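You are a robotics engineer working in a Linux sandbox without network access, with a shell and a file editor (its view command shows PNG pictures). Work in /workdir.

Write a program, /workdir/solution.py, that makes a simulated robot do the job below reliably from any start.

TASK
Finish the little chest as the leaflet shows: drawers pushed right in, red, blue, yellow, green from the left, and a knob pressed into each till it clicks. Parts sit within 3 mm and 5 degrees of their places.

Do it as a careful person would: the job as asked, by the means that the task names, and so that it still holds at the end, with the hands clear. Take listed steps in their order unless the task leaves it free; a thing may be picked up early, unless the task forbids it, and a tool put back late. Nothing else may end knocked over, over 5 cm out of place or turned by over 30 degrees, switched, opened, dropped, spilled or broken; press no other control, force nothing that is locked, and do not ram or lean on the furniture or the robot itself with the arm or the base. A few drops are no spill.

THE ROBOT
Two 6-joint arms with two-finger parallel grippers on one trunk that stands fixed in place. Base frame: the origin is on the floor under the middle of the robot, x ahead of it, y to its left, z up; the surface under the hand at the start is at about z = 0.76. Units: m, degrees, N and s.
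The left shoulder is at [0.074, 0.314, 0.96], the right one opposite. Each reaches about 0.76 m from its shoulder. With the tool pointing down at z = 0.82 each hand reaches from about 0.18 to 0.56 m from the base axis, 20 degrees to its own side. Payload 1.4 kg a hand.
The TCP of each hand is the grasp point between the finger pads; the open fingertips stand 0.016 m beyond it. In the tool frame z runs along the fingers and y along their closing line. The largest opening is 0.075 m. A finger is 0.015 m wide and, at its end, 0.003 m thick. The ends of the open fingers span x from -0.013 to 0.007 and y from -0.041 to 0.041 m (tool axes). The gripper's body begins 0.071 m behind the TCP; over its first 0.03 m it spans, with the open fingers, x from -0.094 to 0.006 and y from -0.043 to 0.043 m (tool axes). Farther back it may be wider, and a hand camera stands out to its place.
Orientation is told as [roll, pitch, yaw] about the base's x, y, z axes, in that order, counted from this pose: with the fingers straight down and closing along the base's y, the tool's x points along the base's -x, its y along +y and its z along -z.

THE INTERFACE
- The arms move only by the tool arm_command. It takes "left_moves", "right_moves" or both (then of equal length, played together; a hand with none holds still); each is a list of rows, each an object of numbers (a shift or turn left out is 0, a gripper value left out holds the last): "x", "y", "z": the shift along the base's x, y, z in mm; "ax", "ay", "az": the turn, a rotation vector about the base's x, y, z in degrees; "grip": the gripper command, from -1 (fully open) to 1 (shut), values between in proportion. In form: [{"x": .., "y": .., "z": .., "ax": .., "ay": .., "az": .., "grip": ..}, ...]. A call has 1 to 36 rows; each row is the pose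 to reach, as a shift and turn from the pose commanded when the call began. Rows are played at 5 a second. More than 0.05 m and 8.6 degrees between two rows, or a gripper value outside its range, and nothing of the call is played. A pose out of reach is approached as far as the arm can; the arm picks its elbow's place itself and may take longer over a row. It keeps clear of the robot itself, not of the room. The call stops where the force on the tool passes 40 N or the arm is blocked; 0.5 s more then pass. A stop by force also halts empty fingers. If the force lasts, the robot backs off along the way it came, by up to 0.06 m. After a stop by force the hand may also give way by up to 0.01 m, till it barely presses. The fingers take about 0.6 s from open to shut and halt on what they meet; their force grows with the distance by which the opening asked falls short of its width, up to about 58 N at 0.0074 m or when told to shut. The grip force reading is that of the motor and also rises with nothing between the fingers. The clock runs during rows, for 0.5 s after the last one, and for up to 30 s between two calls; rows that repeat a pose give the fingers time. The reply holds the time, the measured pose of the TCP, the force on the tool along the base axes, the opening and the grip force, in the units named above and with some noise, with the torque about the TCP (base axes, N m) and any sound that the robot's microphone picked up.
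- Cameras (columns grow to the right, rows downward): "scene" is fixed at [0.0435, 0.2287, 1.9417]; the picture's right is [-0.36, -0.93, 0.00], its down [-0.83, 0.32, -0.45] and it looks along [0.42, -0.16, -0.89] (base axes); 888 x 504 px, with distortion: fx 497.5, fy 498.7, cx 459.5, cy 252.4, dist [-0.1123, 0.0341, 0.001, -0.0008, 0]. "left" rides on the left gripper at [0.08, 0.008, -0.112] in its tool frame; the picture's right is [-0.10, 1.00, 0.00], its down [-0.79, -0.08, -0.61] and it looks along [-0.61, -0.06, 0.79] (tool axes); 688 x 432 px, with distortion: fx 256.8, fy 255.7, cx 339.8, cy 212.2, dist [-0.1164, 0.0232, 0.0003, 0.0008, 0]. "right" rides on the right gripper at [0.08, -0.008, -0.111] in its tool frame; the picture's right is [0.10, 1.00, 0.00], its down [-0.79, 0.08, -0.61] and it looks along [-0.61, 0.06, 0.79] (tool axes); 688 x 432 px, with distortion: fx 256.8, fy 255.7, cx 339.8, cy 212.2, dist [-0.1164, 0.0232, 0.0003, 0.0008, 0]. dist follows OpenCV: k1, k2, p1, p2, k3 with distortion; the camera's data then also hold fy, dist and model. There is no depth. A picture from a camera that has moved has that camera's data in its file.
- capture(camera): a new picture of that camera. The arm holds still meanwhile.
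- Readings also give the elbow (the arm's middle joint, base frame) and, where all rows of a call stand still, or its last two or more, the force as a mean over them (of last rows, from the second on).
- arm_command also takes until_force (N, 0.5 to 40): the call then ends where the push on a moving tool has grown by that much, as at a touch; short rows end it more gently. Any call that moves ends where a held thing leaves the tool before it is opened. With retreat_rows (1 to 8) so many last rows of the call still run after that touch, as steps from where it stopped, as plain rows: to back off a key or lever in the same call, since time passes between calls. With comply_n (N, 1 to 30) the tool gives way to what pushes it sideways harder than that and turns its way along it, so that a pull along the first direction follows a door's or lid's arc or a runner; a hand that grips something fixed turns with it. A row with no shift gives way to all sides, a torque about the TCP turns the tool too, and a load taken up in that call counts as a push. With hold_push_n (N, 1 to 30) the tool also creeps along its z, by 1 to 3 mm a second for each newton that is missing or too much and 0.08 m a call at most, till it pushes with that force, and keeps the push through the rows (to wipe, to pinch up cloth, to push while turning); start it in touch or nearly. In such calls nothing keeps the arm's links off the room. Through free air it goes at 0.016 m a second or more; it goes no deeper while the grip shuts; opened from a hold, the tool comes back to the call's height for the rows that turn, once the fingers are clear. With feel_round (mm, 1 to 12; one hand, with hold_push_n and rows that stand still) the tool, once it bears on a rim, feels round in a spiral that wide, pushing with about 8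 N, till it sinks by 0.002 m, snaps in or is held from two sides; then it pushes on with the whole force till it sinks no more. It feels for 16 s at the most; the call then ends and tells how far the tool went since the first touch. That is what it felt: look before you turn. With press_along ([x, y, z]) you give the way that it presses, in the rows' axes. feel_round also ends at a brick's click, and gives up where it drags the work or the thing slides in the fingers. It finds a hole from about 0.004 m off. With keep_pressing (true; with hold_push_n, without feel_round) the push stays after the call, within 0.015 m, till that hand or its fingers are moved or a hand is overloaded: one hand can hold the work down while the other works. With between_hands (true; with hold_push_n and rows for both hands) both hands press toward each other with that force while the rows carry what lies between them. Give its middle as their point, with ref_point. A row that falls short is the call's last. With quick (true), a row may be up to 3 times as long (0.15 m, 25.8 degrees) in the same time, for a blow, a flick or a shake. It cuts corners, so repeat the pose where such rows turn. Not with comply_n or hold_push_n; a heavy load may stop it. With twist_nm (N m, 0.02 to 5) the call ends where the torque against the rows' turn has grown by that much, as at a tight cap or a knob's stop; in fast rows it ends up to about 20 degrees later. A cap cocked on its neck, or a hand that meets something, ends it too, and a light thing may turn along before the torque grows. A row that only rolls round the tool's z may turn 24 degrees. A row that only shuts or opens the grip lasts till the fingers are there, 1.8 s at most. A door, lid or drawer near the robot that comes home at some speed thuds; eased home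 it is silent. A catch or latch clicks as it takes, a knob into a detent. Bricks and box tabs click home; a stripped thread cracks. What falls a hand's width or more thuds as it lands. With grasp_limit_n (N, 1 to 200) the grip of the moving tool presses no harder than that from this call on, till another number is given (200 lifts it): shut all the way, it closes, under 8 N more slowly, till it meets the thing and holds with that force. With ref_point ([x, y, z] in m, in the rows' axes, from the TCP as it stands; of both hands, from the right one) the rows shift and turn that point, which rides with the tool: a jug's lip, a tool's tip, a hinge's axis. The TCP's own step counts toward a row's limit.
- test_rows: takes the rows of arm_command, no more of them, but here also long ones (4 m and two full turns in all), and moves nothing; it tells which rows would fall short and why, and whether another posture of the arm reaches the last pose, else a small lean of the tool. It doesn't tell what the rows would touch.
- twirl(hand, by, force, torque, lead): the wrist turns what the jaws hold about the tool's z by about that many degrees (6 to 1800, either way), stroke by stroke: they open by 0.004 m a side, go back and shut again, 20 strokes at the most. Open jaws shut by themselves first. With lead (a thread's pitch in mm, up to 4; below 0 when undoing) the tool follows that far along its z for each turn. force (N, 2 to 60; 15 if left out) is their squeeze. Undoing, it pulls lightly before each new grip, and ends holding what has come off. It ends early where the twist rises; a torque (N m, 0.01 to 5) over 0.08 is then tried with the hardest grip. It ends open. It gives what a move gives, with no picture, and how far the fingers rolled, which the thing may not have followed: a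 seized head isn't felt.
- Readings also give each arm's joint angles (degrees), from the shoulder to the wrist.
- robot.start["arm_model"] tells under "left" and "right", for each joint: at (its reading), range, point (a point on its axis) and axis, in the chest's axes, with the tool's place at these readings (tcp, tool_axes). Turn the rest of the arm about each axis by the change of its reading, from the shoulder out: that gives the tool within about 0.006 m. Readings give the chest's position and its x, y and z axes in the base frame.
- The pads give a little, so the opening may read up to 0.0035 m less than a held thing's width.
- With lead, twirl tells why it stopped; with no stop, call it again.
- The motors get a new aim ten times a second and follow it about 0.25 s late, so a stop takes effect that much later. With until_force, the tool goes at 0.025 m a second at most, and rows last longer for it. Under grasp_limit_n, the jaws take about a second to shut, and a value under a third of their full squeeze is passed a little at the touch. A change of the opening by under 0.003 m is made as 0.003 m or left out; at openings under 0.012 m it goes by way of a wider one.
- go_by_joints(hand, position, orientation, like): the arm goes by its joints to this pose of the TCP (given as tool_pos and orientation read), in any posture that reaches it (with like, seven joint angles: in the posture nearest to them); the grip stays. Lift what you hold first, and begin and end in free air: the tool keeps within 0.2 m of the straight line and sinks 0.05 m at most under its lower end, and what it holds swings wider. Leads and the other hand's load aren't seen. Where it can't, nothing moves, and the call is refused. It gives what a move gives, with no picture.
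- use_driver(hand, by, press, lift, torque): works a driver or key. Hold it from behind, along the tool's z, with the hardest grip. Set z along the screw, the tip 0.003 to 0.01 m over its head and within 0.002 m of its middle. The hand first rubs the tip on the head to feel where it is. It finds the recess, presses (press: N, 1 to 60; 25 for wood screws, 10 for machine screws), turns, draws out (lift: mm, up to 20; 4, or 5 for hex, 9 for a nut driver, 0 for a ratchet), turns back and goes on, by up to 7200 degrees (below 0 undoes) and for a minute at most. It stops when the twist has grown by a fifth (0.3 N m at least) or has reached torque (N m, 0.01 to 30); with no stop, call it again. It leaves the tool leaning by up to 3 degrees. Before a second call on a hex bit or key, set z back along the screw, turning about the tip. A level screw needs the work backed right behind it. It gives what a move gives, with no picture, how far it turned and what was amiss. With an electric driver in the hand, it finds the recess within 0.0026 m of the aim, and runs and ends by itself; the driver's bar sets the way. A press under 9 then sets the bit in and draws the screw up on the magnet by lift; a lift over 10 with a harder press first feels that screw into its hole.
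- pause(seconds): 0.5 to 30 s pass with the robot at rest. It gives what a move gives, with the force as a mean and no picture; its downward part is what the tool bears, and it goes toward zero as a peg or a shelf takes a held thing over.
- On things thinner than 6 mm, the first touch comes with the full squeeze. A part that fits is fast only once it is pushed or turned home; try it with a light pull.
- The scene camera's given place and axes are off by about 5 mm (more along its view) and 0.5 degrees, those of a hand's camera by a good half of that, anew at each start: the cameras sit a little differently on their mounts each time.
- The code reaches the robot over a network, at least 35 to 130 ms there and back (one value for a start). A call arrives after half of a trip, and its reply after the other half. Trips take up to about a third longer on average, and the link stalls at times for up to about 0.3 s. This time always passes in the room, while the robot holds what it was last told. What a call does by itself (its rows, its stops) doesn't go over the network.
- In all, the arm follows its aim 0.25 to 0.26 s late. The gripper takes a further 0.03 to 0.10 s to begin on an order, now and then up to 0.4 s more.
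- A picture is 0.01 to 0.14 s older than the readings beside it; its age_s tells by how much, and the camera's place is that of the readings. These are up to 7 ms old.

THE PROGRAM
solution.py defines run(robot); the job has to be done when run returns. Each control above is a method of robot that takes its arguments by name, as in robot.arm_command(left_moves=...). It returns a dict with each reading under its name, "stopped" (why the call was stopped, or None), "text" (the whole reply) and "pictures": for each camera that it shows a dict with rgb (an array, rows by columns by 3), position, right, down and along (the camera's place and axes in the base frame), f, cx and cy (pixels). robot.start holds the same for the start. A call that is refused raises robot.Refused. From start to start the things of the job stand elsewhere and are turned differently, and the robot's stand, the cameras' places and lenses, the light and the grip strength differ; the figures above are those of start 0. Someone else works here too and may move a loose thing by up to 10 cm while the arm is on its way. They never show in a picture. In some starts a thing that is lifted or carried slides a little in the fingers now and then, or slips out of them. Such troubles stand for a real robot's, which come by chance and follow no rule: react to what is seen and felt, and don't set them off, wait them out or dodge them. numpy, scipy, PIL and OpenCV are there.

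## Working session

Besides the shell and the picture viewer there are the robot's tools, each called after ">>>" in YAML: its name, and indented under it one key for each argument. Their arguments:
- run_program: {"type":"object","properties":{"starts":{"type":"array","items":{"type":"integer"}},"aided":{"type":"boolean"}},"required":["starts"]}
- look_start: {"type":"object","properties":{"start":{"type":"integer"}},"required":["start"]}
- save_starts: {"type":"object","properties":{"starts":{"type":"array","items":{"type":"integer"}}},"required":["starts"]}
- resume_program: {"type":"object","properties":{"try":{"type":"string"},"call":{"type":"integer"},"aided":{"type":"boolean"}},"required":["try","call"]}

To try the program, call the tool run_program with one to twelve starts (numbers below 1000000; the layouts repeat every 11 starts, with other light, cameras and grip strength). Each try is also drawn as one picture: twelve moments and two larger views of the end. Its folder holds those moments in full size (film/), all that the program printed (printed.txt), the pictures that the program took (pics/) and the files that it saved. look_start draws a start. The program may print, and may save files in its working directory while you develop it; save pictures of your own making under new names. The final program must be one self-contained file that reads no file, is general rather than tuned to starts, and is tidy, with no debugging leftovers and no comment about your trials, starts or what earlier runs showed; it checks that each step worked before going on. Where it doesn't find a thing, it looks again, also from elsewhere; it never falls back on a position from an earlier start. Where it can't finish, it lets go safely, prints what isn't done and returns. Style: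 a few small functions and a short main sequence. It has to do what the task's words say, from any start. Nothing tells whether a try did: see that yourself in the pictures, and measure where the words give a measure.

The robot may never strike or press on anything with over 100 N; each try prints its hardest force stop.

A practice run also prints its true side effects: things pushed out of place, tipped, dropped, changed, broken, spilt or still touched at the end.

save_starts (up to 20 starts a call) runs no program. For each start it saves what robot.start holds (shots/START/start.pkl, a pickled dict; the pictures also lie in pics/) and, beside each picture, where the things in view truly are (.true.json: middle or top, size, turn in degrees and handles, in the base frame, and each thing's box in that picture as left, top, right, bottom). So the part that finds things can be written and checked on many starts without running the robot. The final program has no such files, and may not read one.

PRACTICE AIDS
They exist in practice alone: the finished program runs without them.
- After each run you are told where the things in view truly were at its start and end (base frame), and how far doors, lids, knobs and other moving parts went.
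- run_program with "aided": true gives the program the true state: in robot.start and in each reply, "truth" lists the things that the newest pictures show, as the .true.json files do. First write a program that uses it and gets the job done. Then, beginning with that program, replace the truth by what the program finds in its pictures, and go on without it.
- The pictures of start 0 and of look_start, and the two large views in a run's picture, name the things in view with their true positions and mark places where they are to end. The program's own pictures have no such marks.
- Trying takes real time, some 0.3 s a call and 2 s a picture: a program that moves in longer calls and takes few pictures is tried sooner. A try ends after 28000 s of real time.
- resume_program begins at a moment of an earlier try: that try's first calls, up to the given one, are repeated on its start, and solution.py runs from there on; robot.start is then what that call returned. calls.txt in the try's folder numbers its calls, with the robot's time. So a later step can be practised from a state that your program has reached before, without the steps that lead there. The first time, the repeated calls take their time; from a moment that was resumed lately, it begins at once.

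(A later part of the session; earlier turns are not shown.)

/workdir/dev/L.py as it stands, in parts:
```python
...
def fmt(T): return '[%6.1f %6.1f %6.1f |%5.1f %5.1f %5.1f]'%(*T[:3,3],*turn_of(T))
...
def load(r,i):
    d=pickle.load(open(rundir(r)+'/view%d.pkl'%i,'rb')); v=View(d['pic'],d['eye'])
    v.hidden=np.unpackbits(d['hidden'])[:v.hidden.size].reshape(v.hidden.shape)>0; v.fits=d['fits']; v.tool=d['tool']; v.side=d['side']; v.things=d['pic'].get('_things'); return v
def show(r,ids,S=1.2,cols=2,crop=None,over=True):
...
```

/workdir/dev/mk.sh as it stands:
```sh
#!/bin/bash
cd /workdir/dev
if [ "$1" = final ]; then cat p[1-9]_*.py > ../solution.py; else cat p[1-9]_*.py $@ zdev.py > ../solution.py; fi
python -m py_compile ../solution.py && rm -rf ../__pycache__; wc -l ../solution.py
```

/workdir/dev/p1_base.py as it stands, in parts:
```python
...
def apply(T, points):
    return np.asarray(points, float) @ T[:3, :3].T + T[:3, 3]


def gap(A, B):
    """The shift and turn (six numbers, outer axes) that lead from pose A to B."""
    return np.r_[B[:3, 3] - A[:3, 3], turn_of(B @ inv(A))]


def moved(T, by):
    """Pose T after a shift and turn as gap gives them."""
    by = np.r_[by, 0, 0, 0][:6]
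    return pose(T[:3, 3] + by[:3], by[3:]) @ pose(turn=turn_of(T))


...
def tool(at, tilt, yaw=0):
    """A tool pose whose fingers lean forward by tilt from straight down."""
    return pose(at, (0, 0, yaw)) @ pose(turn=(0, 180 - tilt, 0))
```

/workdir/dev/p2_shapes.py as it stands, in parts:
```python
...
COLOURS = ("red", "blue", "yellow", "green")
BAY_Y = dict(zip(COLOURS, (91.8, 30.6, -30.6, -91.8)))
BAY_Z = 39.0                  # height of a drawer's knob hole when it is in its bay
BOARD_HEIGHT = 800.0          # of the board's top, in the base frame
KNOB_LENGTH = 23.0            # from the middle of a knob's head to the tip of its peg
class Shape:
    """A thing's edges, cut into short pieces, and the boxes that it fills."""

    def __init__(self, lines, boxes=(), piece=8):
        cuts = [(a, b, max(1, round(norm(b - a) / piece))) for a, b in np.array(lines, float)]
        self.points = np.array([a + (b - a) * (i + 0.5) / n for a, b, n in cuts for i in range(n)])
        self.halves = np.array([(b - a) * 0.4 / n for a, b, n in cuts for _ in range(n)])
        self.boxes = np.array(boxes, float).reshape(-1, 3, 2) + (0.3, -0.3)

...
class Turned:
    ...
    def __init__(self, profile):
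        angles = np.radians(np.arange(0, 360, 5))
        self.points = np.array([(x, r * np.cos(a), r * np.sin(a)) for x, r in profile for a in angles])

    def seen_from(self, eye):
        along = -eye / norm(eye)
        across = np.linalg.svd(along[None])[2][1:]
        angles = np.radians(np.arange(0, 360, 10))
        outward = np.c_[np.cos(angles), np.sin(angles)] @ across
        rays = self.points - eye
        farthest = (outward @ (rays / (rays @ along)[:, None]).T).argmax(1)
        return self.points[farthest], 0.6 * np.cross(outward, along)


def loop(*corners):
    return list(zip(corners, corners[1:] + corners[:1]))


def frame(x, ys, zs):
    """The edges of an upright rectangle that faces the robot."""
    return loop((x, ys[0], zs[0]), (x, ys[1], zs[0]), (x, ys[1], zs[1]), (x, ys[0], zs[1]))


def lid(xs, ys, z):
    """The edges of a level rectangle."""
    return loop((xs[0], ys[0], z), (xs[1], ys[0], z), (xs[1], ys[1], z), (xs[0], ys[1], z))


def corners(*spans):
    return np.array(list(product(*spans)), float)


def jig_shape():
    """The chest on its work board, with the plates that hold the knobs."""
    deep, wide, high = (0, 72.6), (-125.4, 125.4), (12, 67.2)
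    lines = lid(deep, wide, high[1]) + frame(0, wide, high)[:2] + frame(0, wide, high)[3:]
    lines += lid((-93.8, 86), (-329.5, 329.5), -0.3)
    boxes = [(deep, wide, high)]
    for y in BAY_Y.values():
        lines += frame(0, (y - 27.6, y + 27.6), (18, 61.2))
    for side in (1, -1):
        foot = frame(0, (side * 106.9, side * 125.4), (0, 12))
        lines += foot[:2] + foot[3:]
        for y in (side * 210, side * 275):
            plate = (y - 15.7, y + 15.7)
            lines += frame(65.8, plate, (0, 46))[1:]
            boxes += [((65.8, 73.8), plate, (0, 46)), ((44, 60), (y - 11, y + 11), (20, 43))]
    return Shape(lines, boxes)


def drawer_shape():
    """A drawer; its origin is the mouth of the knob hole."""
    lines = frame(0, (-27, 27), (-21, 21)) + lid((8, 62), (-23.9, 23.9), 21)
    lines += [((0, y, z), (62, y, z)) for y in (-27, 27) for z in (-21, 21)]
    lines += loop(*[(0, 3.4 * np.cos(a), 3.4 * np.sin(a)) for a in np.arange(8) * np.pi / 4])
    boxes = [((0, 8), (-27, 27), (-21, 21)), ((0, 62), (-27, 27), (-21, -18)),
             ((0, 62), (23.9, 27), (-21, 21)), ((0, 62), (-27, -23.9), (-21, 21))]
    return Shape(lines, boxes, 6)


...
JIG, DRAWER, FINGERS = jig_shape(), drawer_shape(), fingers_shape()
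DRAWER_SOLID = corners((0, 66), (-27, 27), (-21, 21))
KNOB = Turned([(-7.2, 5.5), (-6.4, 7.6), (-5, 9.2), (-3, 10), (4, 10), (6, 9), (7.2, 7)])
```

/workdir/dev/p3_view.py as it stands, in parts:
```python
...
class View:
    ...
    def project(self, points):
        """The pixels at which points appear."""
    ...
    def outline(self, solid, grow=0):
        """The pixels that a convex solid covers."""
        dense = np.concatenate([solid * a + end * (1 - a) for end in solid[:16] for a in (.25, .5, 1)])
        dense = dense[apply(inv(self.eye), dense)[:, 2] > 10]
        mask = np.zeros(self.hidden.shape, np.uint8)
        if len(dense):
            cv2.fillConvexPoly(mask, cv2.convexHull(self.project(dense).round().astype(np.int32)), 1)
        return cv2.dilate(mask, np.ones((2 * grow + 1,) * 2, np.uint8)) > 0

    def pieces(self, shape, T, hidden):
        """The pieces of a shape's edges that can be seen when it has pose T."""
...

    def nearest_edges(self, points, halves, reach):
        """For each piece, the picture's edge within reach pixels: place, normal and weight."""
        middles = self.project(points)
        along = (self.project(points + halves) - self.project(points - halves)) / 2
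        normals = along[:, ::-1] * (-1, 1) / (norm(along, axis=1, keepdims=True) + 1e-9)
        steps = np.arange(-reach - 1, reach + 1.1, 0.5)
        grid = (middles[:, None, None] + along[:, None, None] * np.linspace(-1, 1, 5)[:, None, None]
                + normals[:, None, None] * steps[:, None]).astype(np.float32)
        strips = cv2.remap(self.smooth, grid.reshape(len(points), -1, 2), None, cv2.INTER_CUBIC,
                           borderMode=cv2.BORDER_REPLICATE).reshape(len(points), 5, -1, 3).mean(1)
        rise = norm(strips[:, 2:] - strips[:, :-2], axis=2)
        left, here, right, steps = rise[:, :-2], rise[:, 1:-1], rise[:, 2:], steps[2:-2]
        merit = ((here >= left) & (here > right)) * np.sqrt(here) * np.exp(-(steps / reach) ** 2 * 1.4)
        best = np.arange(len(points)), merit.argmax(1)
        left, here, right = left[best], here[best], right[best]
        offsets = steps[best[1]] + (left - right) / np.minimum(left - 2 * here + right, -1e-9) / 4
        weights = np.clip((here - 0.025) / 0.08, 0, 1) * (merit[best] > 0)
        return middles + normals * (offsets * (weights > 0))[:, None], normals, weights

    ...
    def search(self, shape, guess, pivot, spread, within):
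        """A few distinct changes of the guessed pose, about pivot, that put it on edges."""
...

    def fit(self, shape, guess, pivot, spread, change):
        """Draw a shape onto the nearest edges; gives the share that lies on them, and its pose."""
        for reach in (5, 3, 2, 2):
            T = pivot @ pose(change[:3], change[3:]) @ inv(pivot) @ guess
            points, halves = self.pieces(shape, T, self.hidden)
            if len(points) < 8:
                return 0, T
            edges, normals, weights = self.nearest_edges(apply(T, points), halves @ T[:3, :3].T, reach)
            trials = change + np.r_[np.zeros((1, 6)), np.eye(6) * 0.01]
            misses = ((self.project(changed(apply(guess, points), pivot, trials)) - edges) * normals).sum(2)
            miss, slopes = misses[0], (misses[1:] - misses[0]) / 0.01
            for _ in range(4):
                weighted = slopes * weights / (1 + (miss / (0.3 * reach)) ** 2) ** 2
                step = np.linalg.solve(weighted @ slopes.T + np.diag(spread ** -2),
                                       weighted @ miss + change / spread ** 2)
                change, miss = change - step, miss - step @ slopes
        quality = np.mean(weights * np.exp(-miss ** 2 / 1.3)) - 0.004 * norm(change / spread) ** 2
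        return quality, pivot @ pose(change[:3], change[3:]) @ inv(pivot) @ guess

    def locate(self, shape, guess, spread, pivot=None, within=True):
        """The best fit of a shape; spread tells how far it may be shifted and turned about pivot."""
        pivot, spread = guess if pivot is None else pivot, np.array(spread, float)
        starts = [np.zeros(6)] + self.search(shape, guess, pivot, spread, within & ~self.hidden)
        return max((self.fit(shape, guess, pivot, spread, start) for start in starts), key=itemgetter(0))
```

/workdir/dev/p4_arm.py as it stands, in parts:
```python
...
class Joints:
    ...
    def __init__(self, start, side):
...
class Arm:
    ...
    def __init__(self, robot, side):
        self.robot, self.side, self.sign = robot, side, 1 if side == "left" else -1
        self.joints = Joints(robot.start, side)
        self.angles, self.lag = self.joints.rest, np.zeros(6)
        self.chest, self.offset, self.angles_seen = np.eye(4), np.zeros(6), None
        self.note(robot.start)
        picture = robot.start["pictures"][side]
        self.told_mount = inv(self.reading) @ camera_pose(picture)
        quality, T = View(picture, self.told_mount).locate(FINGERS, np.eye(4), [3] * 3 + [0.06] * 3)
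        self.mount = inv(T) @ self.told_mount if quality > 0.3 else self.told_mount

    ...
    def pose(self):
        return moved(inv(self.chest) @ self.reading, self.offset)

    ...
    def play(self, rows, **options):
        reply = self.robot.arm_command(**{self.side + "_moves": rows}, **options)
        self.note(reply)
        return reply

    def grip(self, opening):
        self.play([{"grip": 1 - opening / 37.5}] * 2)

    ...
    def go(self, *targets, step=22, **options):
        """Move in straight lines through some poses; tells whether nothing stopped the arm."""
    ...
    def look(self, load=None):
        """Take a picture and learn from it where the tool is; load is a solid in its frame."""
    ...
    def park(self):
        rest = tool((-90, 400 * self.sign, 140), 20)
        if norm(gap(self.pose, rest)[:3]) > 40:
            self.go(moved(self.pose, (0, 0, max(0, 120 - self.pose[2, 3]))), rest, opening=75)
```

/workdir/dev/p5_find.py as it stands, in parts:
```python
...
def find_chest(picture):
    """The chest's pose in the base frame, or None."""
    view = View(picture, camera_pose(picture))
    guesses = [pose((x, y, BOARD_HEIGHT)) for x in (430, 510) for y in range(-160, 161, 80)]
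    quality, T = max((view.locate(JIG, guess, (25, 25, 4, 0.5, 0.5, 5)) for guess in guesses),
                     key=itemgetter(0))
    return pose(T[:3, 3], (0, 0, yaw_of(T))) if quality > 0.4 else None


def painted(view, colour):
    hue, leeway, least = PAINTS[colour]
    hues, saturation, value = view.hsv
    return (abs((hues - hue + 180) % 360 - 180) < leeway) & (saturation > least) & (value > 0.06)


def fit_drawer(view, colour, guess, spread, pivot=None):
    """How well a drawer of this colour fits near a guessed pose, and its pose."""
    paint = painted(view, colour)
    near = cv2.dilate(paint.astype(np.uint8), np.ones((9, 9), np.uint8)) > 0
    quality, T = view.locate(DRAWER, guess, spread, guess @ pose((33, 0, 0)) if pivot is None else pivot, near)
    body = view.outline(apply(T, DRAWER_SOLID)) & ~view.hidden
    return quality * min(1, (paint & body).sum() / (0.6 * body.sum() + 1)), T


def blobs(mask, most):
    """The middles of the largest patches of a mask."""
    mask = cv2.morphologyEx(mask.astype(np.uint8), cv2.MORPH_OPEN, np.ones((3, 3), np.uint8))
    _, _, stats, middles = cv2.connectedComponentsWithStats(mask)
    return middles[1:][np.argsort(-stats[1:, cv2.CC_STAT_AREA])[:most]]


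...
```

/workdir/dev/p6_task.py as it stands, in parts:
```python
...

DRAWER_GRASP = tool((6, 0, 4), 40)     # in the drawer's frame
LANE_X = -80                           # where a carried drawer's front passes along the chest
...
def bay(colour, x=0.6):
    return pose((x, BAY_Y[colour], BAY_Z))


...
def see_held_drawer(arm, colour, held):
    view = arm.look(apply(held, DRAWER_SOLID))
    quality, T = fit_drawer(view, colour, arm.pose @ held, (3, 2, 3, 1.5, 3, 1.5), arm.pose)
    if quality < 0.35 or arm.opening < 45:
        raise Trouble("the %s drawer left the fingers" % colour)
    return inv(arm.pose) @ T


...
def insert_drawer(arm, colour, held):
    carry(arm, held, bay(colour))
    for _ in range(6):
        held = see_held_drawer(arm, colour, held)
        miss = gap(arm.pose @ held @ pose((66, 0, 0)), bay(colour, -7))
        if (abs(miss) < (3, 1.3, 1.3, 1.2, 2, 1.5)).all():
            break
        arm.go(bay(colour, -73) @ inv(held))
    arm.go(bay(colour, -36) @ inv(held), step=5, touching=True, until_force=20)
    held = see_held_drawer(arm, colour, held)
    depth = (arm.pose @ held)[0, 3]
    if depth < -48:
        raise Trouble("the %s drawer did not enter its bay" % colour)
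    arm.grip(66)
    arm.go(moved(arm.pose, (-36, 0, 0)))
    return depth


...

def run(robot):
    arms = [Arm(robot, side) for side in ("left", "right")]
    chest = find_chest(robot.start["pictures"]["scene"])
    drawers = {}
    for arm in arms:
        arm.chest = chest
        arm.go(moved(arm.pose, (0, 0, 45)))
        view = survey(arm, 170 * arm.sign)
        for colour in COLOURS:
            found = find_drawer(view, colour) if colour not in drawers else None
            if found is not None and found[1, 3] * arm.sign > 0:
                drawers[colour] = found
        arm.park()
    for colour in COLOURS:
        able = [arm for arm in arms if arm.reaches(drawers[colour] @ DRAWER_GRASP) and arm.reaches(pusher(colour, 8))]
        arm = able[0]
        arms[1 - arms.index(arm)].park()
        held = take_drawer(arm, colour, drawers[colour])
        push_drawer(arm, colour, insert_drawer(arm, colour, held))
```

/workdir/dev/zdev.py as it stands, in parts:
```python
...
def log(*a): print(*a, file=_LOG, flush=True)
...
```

View /workdir/v/a.png

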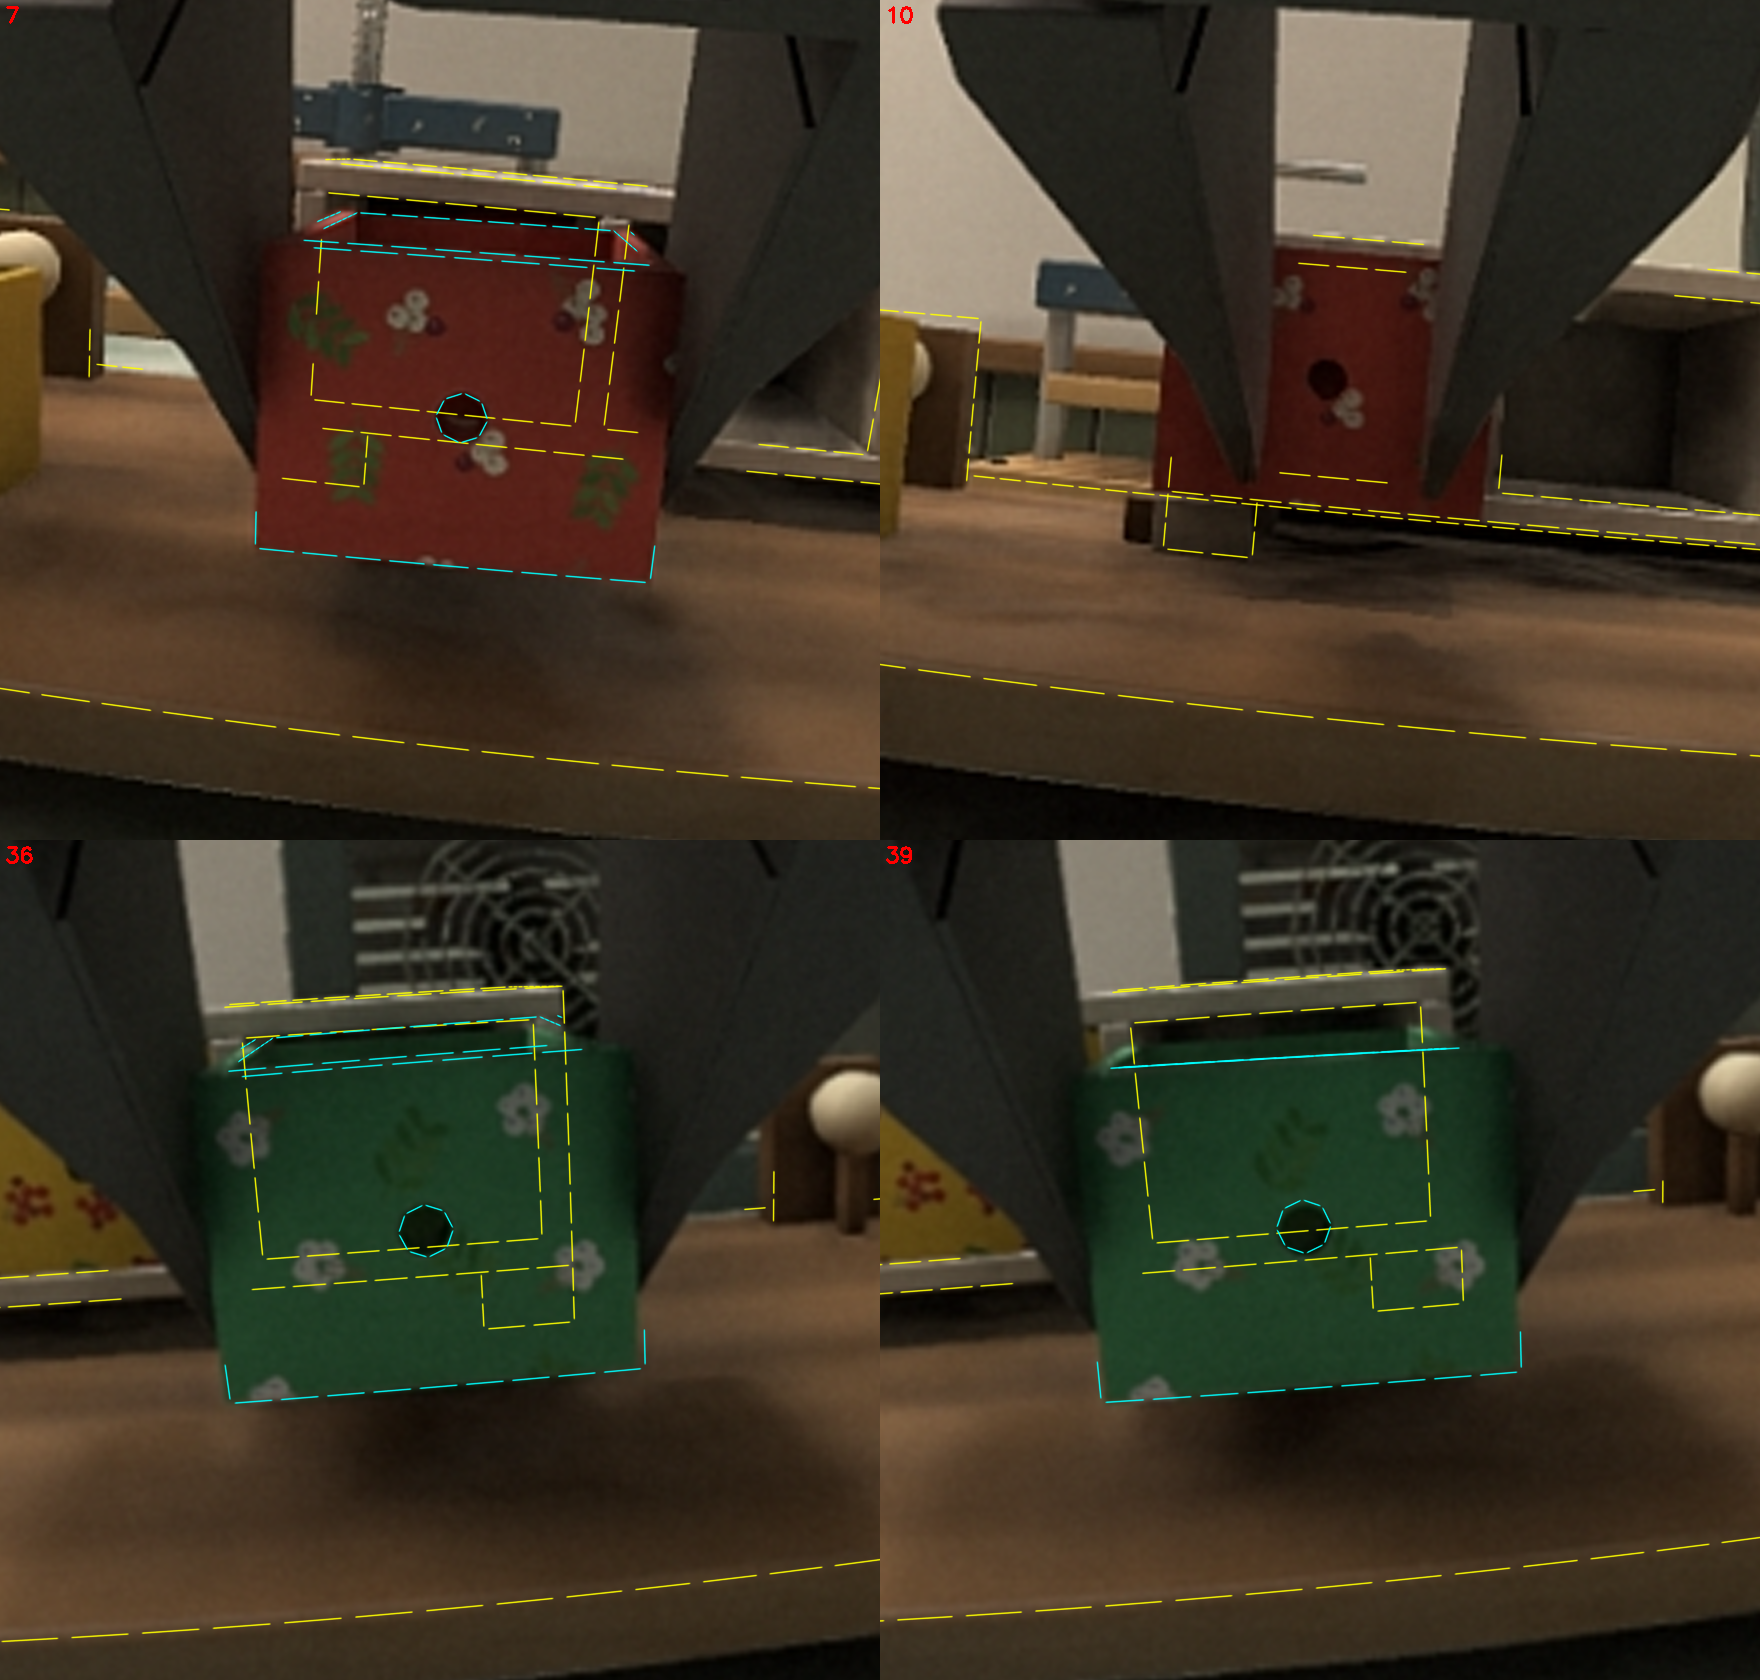

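```bash
cd /workdir/dev; grep -E " view[0-9]+ " ../runs/007_start7/log.txt | awk '{printf "%s%s:%s ", $2,$3,$4}'; echo; python -c "
exec(open('L.py').read())
show('007',[3,4,20,29],1.3,2)"
```

```text
view3l:q0.76 view4r:q0.79 view5r:q0.76 view6r:q0.73 view7r:q0.69 view8r:q0.73 view9r:q0.75 view10r:q0.64 view11r:q0.66 view12r:q0.74 view13r:q0.84 view14r:q0.75 view15r:q0.75 view16r:q0.72 view17r:q0.73 view18r:q0.76 view19r:q0.65 view20r:q0.61 view21r:q0.76 view22l:q0.73 view23l:q0.68 view24l:q0.69 view25l:q0.77 view26l:q0.74 view27l:q0.74 view28l:q0.67 view29l:q0.64 view30l:q0.72 view31l:q0.77 view32l:q0.78 view33l:q0.70 view34l:q0.72 view35l:q0.75 view36l:q0.70 view37l:q0.75 view38l:q0.73 view39l:q0.69 view40l:q0.75 
```

View /workdir/v/a.png

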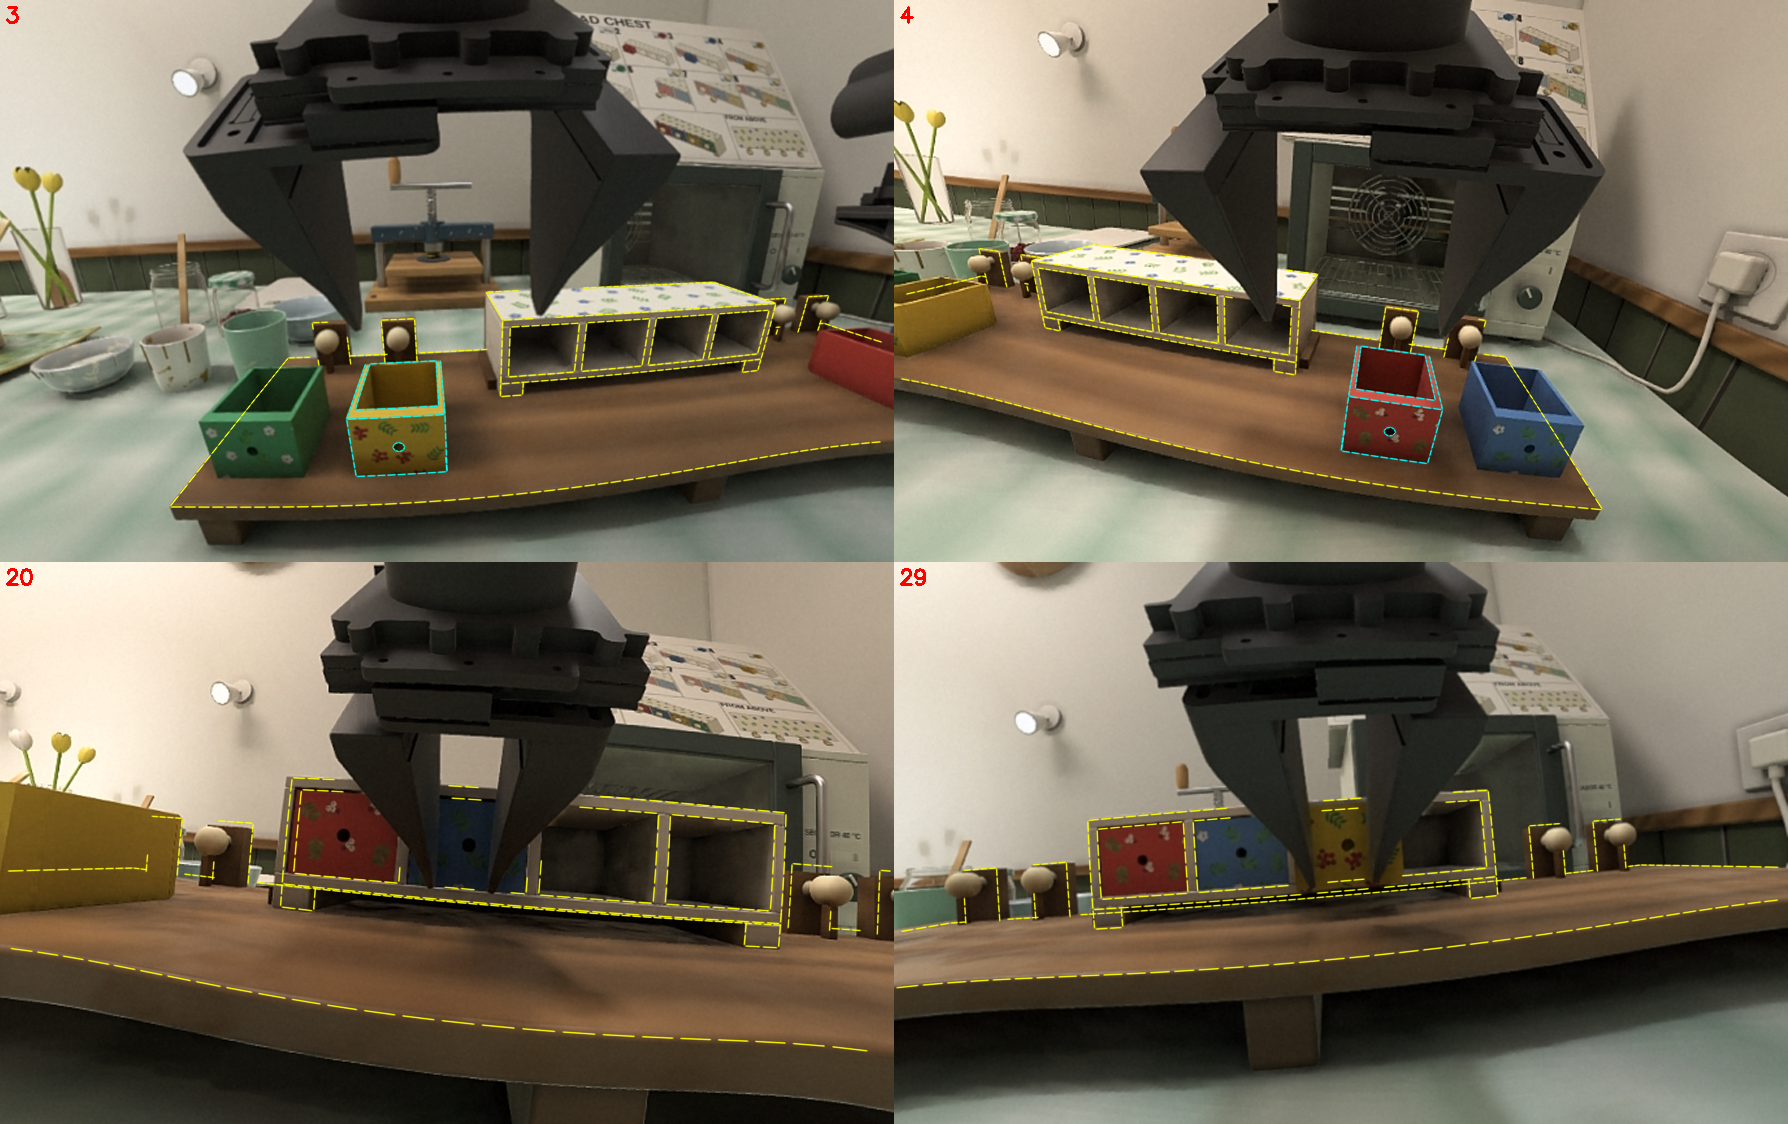

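```bash
cd /workdir/dev; cat > t4.py <<'EOF'
exec(open('/workdir/dev/L.py').read())
from scipy.optimize import least_squares
def jig(bx=-93.8,bz=-.3,bl=-10.,by=329.5,bb=86.,px=65.8,pw=15.7,ph=46.,pt=8.,dy=0.,top=67.2,z0=18.,z1=61.2,f=12.,W=125.4,hw=27.6,fw=106.9,dep=72.6,pitch=61.2):
    deep, wide, high = (0, dep), (-W, W), (f, top)
    lines = lid(deep, wide, high[1]) + frame(0, wide, high)[:2] + frame(0, wide, high)[3:]
    lines += lid((bx, bb), (-by+dy, by+dy), bz) + [((bx,-by,bl),(bx,by,bl))]
    boxes = [(deep, wide, high),((73,80),(-130,130),(0,50))]
    for y in np.array([1.5,.5,-.5,-1.5])*pitch:
        lines += frame(0, (y - hw, y + hw), (z0, z1))
    for side in (1, -1):
        foot = frame(0, (side * fw, side * W), (0, f))
        lines += foot[:2] + foot[3:]
        for y in (side * 210+dy, side * 275+dy):
            plate = (y - pw, y + pw)
            lines += frame(px, plate, (0, ph))[1:]+frame(px+pt, plate, (0, ph))[1:]
            boxes += [((px, px+pt), plate, (0, ph)), ((44, 60), (y - 11, y + 11), (20, 43))]
    return lines,boxes
def bundle(views,K,par):
    import inspect
    base={k:v.default for k,v in inspect.signature(jig).parameters.items()}; base.update(par)
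    N=[max(1,round(norm(b-a)/8)) for a,b in np.array(jig(**base)[0],float)]
    def pts(p): return np.array([a+(b-a)*(i+.5)/n for (a,b),n in zip(np.array(jig(**p)[0],float),N) for i in range(n)])
    for rnd in range(3):
        sh=Shape(*jig(**base)); assert True; obs=[]; allp=pts(base)
        sh.points=allp; sh.halves=np.array([(b-a)*.4/n for (a,b),n in zip(np.array(jig(**base)[0],float),N) for i in range(n)])
        for v in views:
            q,T=v.fit(sh,np.eye(4),v.tool,np.array([4,4,4,2,2,2.]),np.zeros(6)); v.eye=inv(T)@v.eye
            P,D=v.pieces(sh,np.eye(4),v.hidden); idx=[np.argmin(norm(allp-p,axis=1)) for p in P]
            e,n,w=v.nearest_edges(P,D,3 if rnd<1 else 2); obs.append((v,idx,e,n,w))
        def f(x):
            A=pts({**base,**dict(zip(K,x))}); out=[]
            for k,(v,idx,e,n,w) in enumerate(obs):
                c=x[len(K)+6*k:][:6]; out.append(((v.project(apply(pose(c[:3],c[3:]),A[idx]))-e)*n).sum(1)*np.sqrt(w))
            return np.concatenate(out)
        r=least_squares(f,np.r_[[base[k] for k in K],np.zeros(6*len(obs))],loss='cauchy',f_scale=.5,max_nfev=8)
        base.update(zip(K,r.x))
    print({k:round(float(base[k]),2) for k in K},np.median(abs(r.fun)).round(3))
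def prep(i):
    v=load('007',i)
    for c in COLOURS:
        if 1: v.hidden|=cv2.erode(cv2.morphologyEx(painted(v,c).astype(np.uint8),cv2.MORPH_CLOSE,np.ones((9,9),np.uint8)),np.ones((7,7),np.uint8))>0
    return v
K='bx bz bl by bb px pw ph pt dy top z0 z1 f hw fw'.split()
bundle([prep(i) for i in (3,4,5,6,7,8,9)],K,{})
bundle([prep(i) for i in (12,13,15,17,20,21,22,25,29,30,31,34,37)],K,{})
EOF
python t4.py
```

```text
{'bx': -93.82, 'bz': -0.25, 'bl': -10.84, 'by': 330.18, 'bb': 82.05, 'px': 65.52, 'pw': 15.77, 'ph': 43.46, 'pt': 10.02, 'dy': -0.3, 'top': 66.97, 'z0': 18.71, 'z1': 61.54, 'f': 12.22, 'hw': 27.52, 'fw': 105.51} 0.142
{'bx': -93.93, 'bz': -0.12, 'bl': -10.81, 'by': 329.65, 'bb': 81.29, 'px': 65.01, 'pw': 16.05, 'ph': 43.76, 'pt': 10.03, 'dy': -0.09, 'top': 66.83, 'z0': 18.75, 'z1': 61.62, 'f': 12.15, 'hw': 27.55, 'fw': 105.42} 0.184
```

```bash
cd /workdir/dev; python - <<'EOF'
s=open('p2_shapes.py').read()
a=s.index('def jig_shape'); b=s.index('def drawer_shape')
s=s[:a]+'''def jig_shape():
    """The chest on its work board, with the plates that hold the knobs."""
    deep, wide, high = (0, 72.6), (-125.4, 125.4), (12.2, 66.9)
    lines = lid(deep, wide, high[1]) + frame(0, wide, high)[:3]
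    lines += lid((-93.9, 81.6), (-330, 330), -0.2) + [((-93.9, -330, -10.8), (-93.9, 330, -10.8))]
    boxes = [(deep, wide, high), ((73, 80), wide, (0, 50))]
    for y in BAY_Y.values():
        lines += frame(0, (y - 27.55, y + 27.55), (18.7, 61.6))
    for side in (1, -1):
        lines += frame(0, (side * 105.5, side * 125.4), (12.2, 0))[:3]
    for y in HOLDER_Y:
        plate = (y - 16, y + 16)
        lines += frame(65.2, plate, (0, 43.6))[:3] + frame(75.2, plate, (0, 43.6))[:3]
        boxes += [((65.2, 75.2), plate, (0, 43.6)), ((44, 60), (y - 11, y + 11), (20, 43))]
    return Shape(lines, boxes)


'''+s[b:]
s=s.replace('''    """The edges of an upright rectangle that faces the robot."""
    return loop((x, ys[0], zs[0]), (x, ys[1], zs[0]), (x, ys[1], zs[1]), (x, ys[0], zs[1]))''','''    """The edges of an upright rectangle that faces the robot, the one at zs[0] last."""
    return loop((x, ys[0], zs[0]), (x, ys[0], zs[1]), (x, ys[1], zs[1]), (x, ys[1], zs[0]))''')
s=s.replace("frame(0, wide, high)[:3]","frame(0, wide, high[::-1])[:3]")
s=s.replace("BAY_Z = 39.0 ","BAY_Z = 39.3 ").replace("BOARD_HEIGHT =","HOLDER_Y = (275, 210, -210, -275)\nBOARD_HEIGHT =")
open('p2_shapes.py','w').write(s)

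s=open('p3_view.py').read()
s=s.replace('def nearest_edges(self, points, halves, reach):','def nearest_edges(self, points, halves, reach, within):')
s=s.replace('''        best = np.arange(len(points)), merit.argmax(1)
''','''        u, v = np.moveaxis(np.clip(grid[:, 2, 2:-2].round().astype(int), 0, self.size - 1), -1, 0)
        merit *= within[v, u]
        best = np.arange(len(points)), merit.argmax(1)
''')
s=s.replace('def fit(self, shape, guess, pivot, spread, change):','def fit(self, shape, guess, pivot, spread, within, change):')
s=s.replace('halves @ T[:3, :3].T, reach)','halves @ T[:3, :3].T, reach, within)')
a=s.index('    def locate')
s=s[:a]+'''    def overlap(self, solid, paint):
        """Near 1 where a paint fills a solid's outline and ends there."""
        body, near, far = (self.outline(solid, grow) & ~self.hidden for grow in (0, 2, 5))
        fill, spill = (paint[part].sum() / (part.sum() + 1) for part in (body, far & ~near))
        return min(1, fill / 0.6) * (1 - spill)

    def locate(self, shape, guess, spread, pivot, paint=None):
        """The best fit of a shape; spread tells how far it may be shifted and turned about pivot."""
        within = ~self.hidden
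        if paint is not None:
            within &= cv2.dilate(paint.astype(np.uint8), np.ones((5, 5), np.uint8)) > 0
        task = shape, guess, pivot, np.array(spread, float), within
        fits = [self.fit(*task, start) for start in [np.zeros(6)] + self.search(*task)]
        if paint is not None:
            fits = [(quality * self.overlap(apply(T, shape.solid), paint), T) for quality, T in fits]
        return max(fits, key=itemgetter(0))
'''
s=s.replace('''        dense = np.concatenate([solid * a + end * (1 - a) for end in solid[:16] for a in (.25, .5, 1)])
''','''        dense = np.concatenate([solid * a + end * (1 - a) for end in solid[:8] for a in (0.25, 0.5, 1)])
''')
open('p3_view.py','w').write(s)

s=open('p2_shapes.py').read()
s=s.replace('''    def __init__(self, lines, boxes=(), piece=8):
''','''    def __init__(self, lines, boxes=(), piece=8, solid=None):
        self.solid = solid
''').replace("return Shape(lines, boxes, 6)","return Shape(lines, boxes, 6, corners((0, 66), (-27, 27), (-21, 21)))").replace("DRAWER_SOLID = corners((0, 66), (-27, 27), (-21, 21))\n","")
s=s.replace("self.points = np.array([(x, r","self.solid = np.array([(x, r").replace("rays = self.points - eye\n        farthest","rays = self.solid - eye\n        farthest").replace("return self.points[farthest]","return self.solid[farthest]")
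open('p2_shapes.py','w').write(s)

s=open('p4_arm.py').read()
s=s.replace("locate(FINGERS, np.eye(4), [3] * 3 + [0.06] * 3)","locate(FINGERS, pose(), [3] * 3 + [0.06] * 3, pose())")
open('p4_arm.py','w').write(s)

s=open('p5_find.py').read()
s=s.replace("(25, 25, 4, 0.5, 0.5, 5))","(25, 25, 4, 0.5, 0.5, 5), guess)")
a=s.index('    paint = painted(view, colour)'); b=s.index('def blobs')
s=s[:a]+'''    pivot = guess @ pose((33, 0, 0)) if pivot is None else pivot
    return view.locate(DRAWER, guess, spread, pivot, painted(view, colour))


def cream(view):
    hues, saturation, value = view.hsv
    return ((abs(hues - 40) < 25) | (saturation < 0.15)) & (saturation < 0.5) & (value > 0.15)


def fit_knob(view, guess, spread, pivot=None):
    return view.locate(KNOB, guess, spread, guess if pivot is None else pivot)


'''+s[b:]
open('p5_find.py','w').write(s)

s=open('p6_task.py').read()
s=s.replace("DRAWER_SOLID","DRAWER.solid").replace("tool((6, 0, 4), 40) ","tool((4, 0, 4), 32) ").replace("(3, 2, 3, 1.5, 3, 1.5)","(3, 1, 3, 0.5, 2.5, 0.5)").replace("bay(colour, -36)","bay(colour, -40)").replace("depth < -48","depth < -52")
a=s.index('def run(robot)')
s=s[:a]+'''# --------------------------------------------------------------------- knobs

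KNOB_GRASP = tool((-10, 0, 5), 50)     # in the knob's frame


def take_knob(arm, knob):
    arm.go(moved(knob @ KNOB_GRASP, (-90, 0, 20)), moved(knob @ KNOB_GRASP, (-22, 0, 0)), opening=36)
    for _ in range(5):
        quality, knob = fit_knob(arm.look(), knob, (1, 1.5, 1.5, 0.1, 0.1, 0.1))
        miss = gap(arm.pose, knob @ KNOB_GRASP)
        if (abs(miss) < (1.5, 1.5, 2, 2, 1.5, 1.5)).all():
            break
        arm.go(knob @ KNOB_GRASP, step=8)
    arm.grip(0)
    held = inv(arm.pose) @ knob
    held = see_held_knob(arm, held)
    arm.go(moved(arm.pose, (-25, 0, 0)), step=5)
    return see_held_knob(arm, held)


def see_held_knob(arm, held):
    view = arm.look(apply(held, KNOB.solid))
    quality, T = fit_knob(view, arm.pose @ held, (1, 0.7, 2, 0.1, 0.1, 0.1))
    return inv(arm.pose) @ T


def press_knob(arm, colour, held):
    hole = bay(colour)
    start = arm.pose @ held
    arm.go(*[pose((-50, y, BAY_Z)) @ inv(held) for y in (start[1, 3], hole[1, 3])])
    held = see_held_knob(arm, held)
    tip = held @ pose((KNOB_LENGTH, 0, 0))
    for gap_x in (-8, -3, -3, -3, -3):
        arm.go(moved(hole, (gap_x, 0, 0)) @ inv(tip), step=6)
        held = see_held_knob(arm, held)
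        tip = held @ pose((KNOB_LENGTH, 0, 0))
        miss = gap(arm.pose @ tip, hole)
        log('tip miss', miss)
        if gap_x > -4 and norm(miss[1:3]) < 1.2:
            break
    arm.play([{}] * 3, hold_push_n=25, feel_round=4, press_along=arm.chest[:3, 0].tolist())
    held = see_held_knob(arm, held)
    log('tip miss', gap(arm.pose @ held @ pose((KNOB_LENGTH, 0, 0)), hole))
    arm.grip(40)
    arm.go(moved(arm.pose, (-35, 0, 0)))
    return fit_knob(arm.look(), hole @ pose((-15, 0, 0)), (4, 1, 1, 0.1, 0.1, 0.1))


'''+s[a:]+'''    for colour, y in zip(COLOURS, (210, 275, -275, -210)):
        arm = arms[y < 0]
        arms[y > 0].park()
        arm.go(moved(arm.pose, (0, 0, 30)), tool((-70, y, 80), 40))
        arm.look()
        press_knob(arm, colour, take_knob(arm, pose((51.5, y, 31.5))))
    for arm in arms:
        arm.park()
'''
open('p6_task.py','w').write(s)
EOF
cat > t5.py <<'EOF'
exec(open('/workdir/dev/L.py').read())
for c,ids in (('red',(7,8,9)),('green',range(34,41))):
  held=pose((5.9,-.1,-2.1 if c=='green' else -.8),(0,-139.6,0))
  for i in ids:
    v=load('007',i); q,T=fit_drawer(v,c,v.tool@held,(3,1,3,.5,2.5,.5),v.tool); print(i,round(q,2),fmt(inv(v.tool)@T))
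for i in (4,12,21,31):
    v=load('007',i); q,T=v.locate(JIG,pose(),(3,3,3,1,1,1),v.tool); v.eye=inv(T)@v.eye
    print(i,round(q,2),gap(pose(),T),[ (round(float(q),2),T[:3,3]) for q,T in [fit_drawer(v,c,bay(c),(4,.5,.5,.3,.3,.3)) for c in COLOURS[:2]]])
EOF
python t5.py; ./mk.sh
```

```text
7 0.87 [   6.0   -0.1   -1.2 |  0.0 -139.9  -0.0]
8 0.86 [   6.1   -0.1   -1.3 |  0.0 -139.8  -0.1]
9 0.76 [   6.3   -0.1   -2.0 |  0.0 -138.8  -0.1]
34 0.8 [   5.7    0.1   -2.7 |  0.2 -139.7  -0.0]
35 0.81 [   5.5    0.2   -2.7 |  0.1 -139.3   0.1]
36 0.81 [   5.5    0.2   -2.6 |  0.1 -139.4   0.0]
37 0.81 [   5.5    0.1   -2.6 |  0.2 -139.7   0.0]
38 0.81 [   5.7    0.1   -2.7 |  0.2 -139.7  -0.0]
39 0.8 [   5.7    0.1   -2.8 |  0.2 -139.6  -0.0]
40 0.76 [   5.5    0.2   -2.7 |  0.1 -139.3  -0.1]
4 0.88 [ 0.7  0.1 -0.1 -0.1 -0.5  0.1] [(0.0, array([ 0.6, 91.8, 39.3])), (0.0, array([ 0.6, 30.6, 39.3]))]
12 0.86 [-0.  -0.  -0.  -0.   0.1  0. ] [(0.53, array([ 1.5, 91.2, 39. ])), (0.0, array([ 0.6, 30.6, 39.3]))]
21 0.86 [ 0.  -0.1 -0.2 -0.1  0.2 -0. ] [(0.43, array([-0. , 91.9, 39.5])), (0.41, array([ 0.7, 30.2, 39.1]))]
31 0.85 [ 0.2 -0.  -0.2 -0.  -0.   0. ] [(0.51, array([ 1.9, 91.9, 38.9])), (0.32, array([ 1.7, 30.3, 39.1]))]
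754 ../solution.py
```

>>> run_program:
  starts: [7]
  aided: true

```text
start 7: the program ran to its end; ended at 348 s after 202 calls; force stops 0; side effects: none; picture: runs/008_start7/film.png
truly, at the start (base frame, m): red drawer middle [0.418, -0.22, 0.821], turned -90.0 degrees; blue drawer middle [0.418, -0.305, 0.821], turned -90.0 degrees; yellow drawer middle [0.418, 0.18, 0.821], turned -90.0 degrees; green drawer middle [0.418, 0.265, 0.821], turned -90.0 degrees; drawer knob middle [0.518, 0.255, 0.832], turned -90.0 degrees; drawer knob middle [0.518, 0.19, 0.832], turned -90.0 degrees; drawer knob middle [0.518, -0.23, 0.832], turned -90.0 degrees; drawer knob middle [0.518, -0.295, 0.832], turned -90.0 degrees; mixing cup middle [0.582, 0.358, 0.795], turned -90.0 degrees; paint cup middle [0.57, 0.45, 0.79], turned -90.0 degrees; drying box door middle [0.651, -0.226, 0.887], turned to 0.0 degrees (shut 0.0, open 110.0); drying box knob middle [0.644, -0.404, 0.84], turned to -35.0 degrees (shut -35.0, open 35.0); chest work board middle [0.455, -0.02, 0.805], turned -90.0 degrees; small chest middle [0.495, -0.02, 0.834], turned -90.0 degrees; bead bowl middle [0.7, 0.34, 0.783], turned -90.0 degrees; glue bowl middle [0.57, 0.565, 0.78], turned -90.0 degrees
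truly, at the end (base frame, m): red drawer middle [0.55, 0.068, 0.839], turned -89.0 degrees; blue drawer middle [0.551, 0.007, 0.839], turned -89.0 degrees; yellow drawer middle [0.553, -0.054, 0.839], turned -90.0 degrees; green drawer middle [0.556, -0.115, 0.839], turned -89.0 degrees; drawer knob middle [0.498, 0.341, 0.77], turned -7.0 degrees; drawer knob middle [0.511, 0.067, 0.839], turned -89.0 degrees; drawer knob middle [0.516, -0.115, 0.839], turned -89.0 degrees; drawer knob middle [0.509, -0.052, 0.808], turned -88.0 degrees; drying box plug middle [0.57, -0.598, 0.92], turned -180.0 degrees; mixing cup middle [0.583, 0.359, 0.795], turned -90.0 degrees; paint cup middle [0.57, 0.45, 0.79], turned -90.0 degrees; drying box knob middle [0.644, -0.404, 0.84], turned to -35.0 degrees (shut -35.0, open 35.0); drying box cord middle [0.622, -0.54, 0.791]; glue bowl middle [0.57, 0.565, 0.78], turned -90.0 degrees; drying box door middle [0.651, -0.226, 0.887], turned to 0.0 degrees (shut 0.0, open 110.0); bead bowl middle [0.7, 0.34, 0.783], turned -90.0 degrees
truly, parts that move: drying box door turns from 0 (shut) to 110 (open) degrees: 0 at the start, 0 to 0 on the way, 0 at the end; drying box knob turns from -35 (shut) to 35 (open) degrees: -35 at the start, -35 to -35 on the way, -35 at the end
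```

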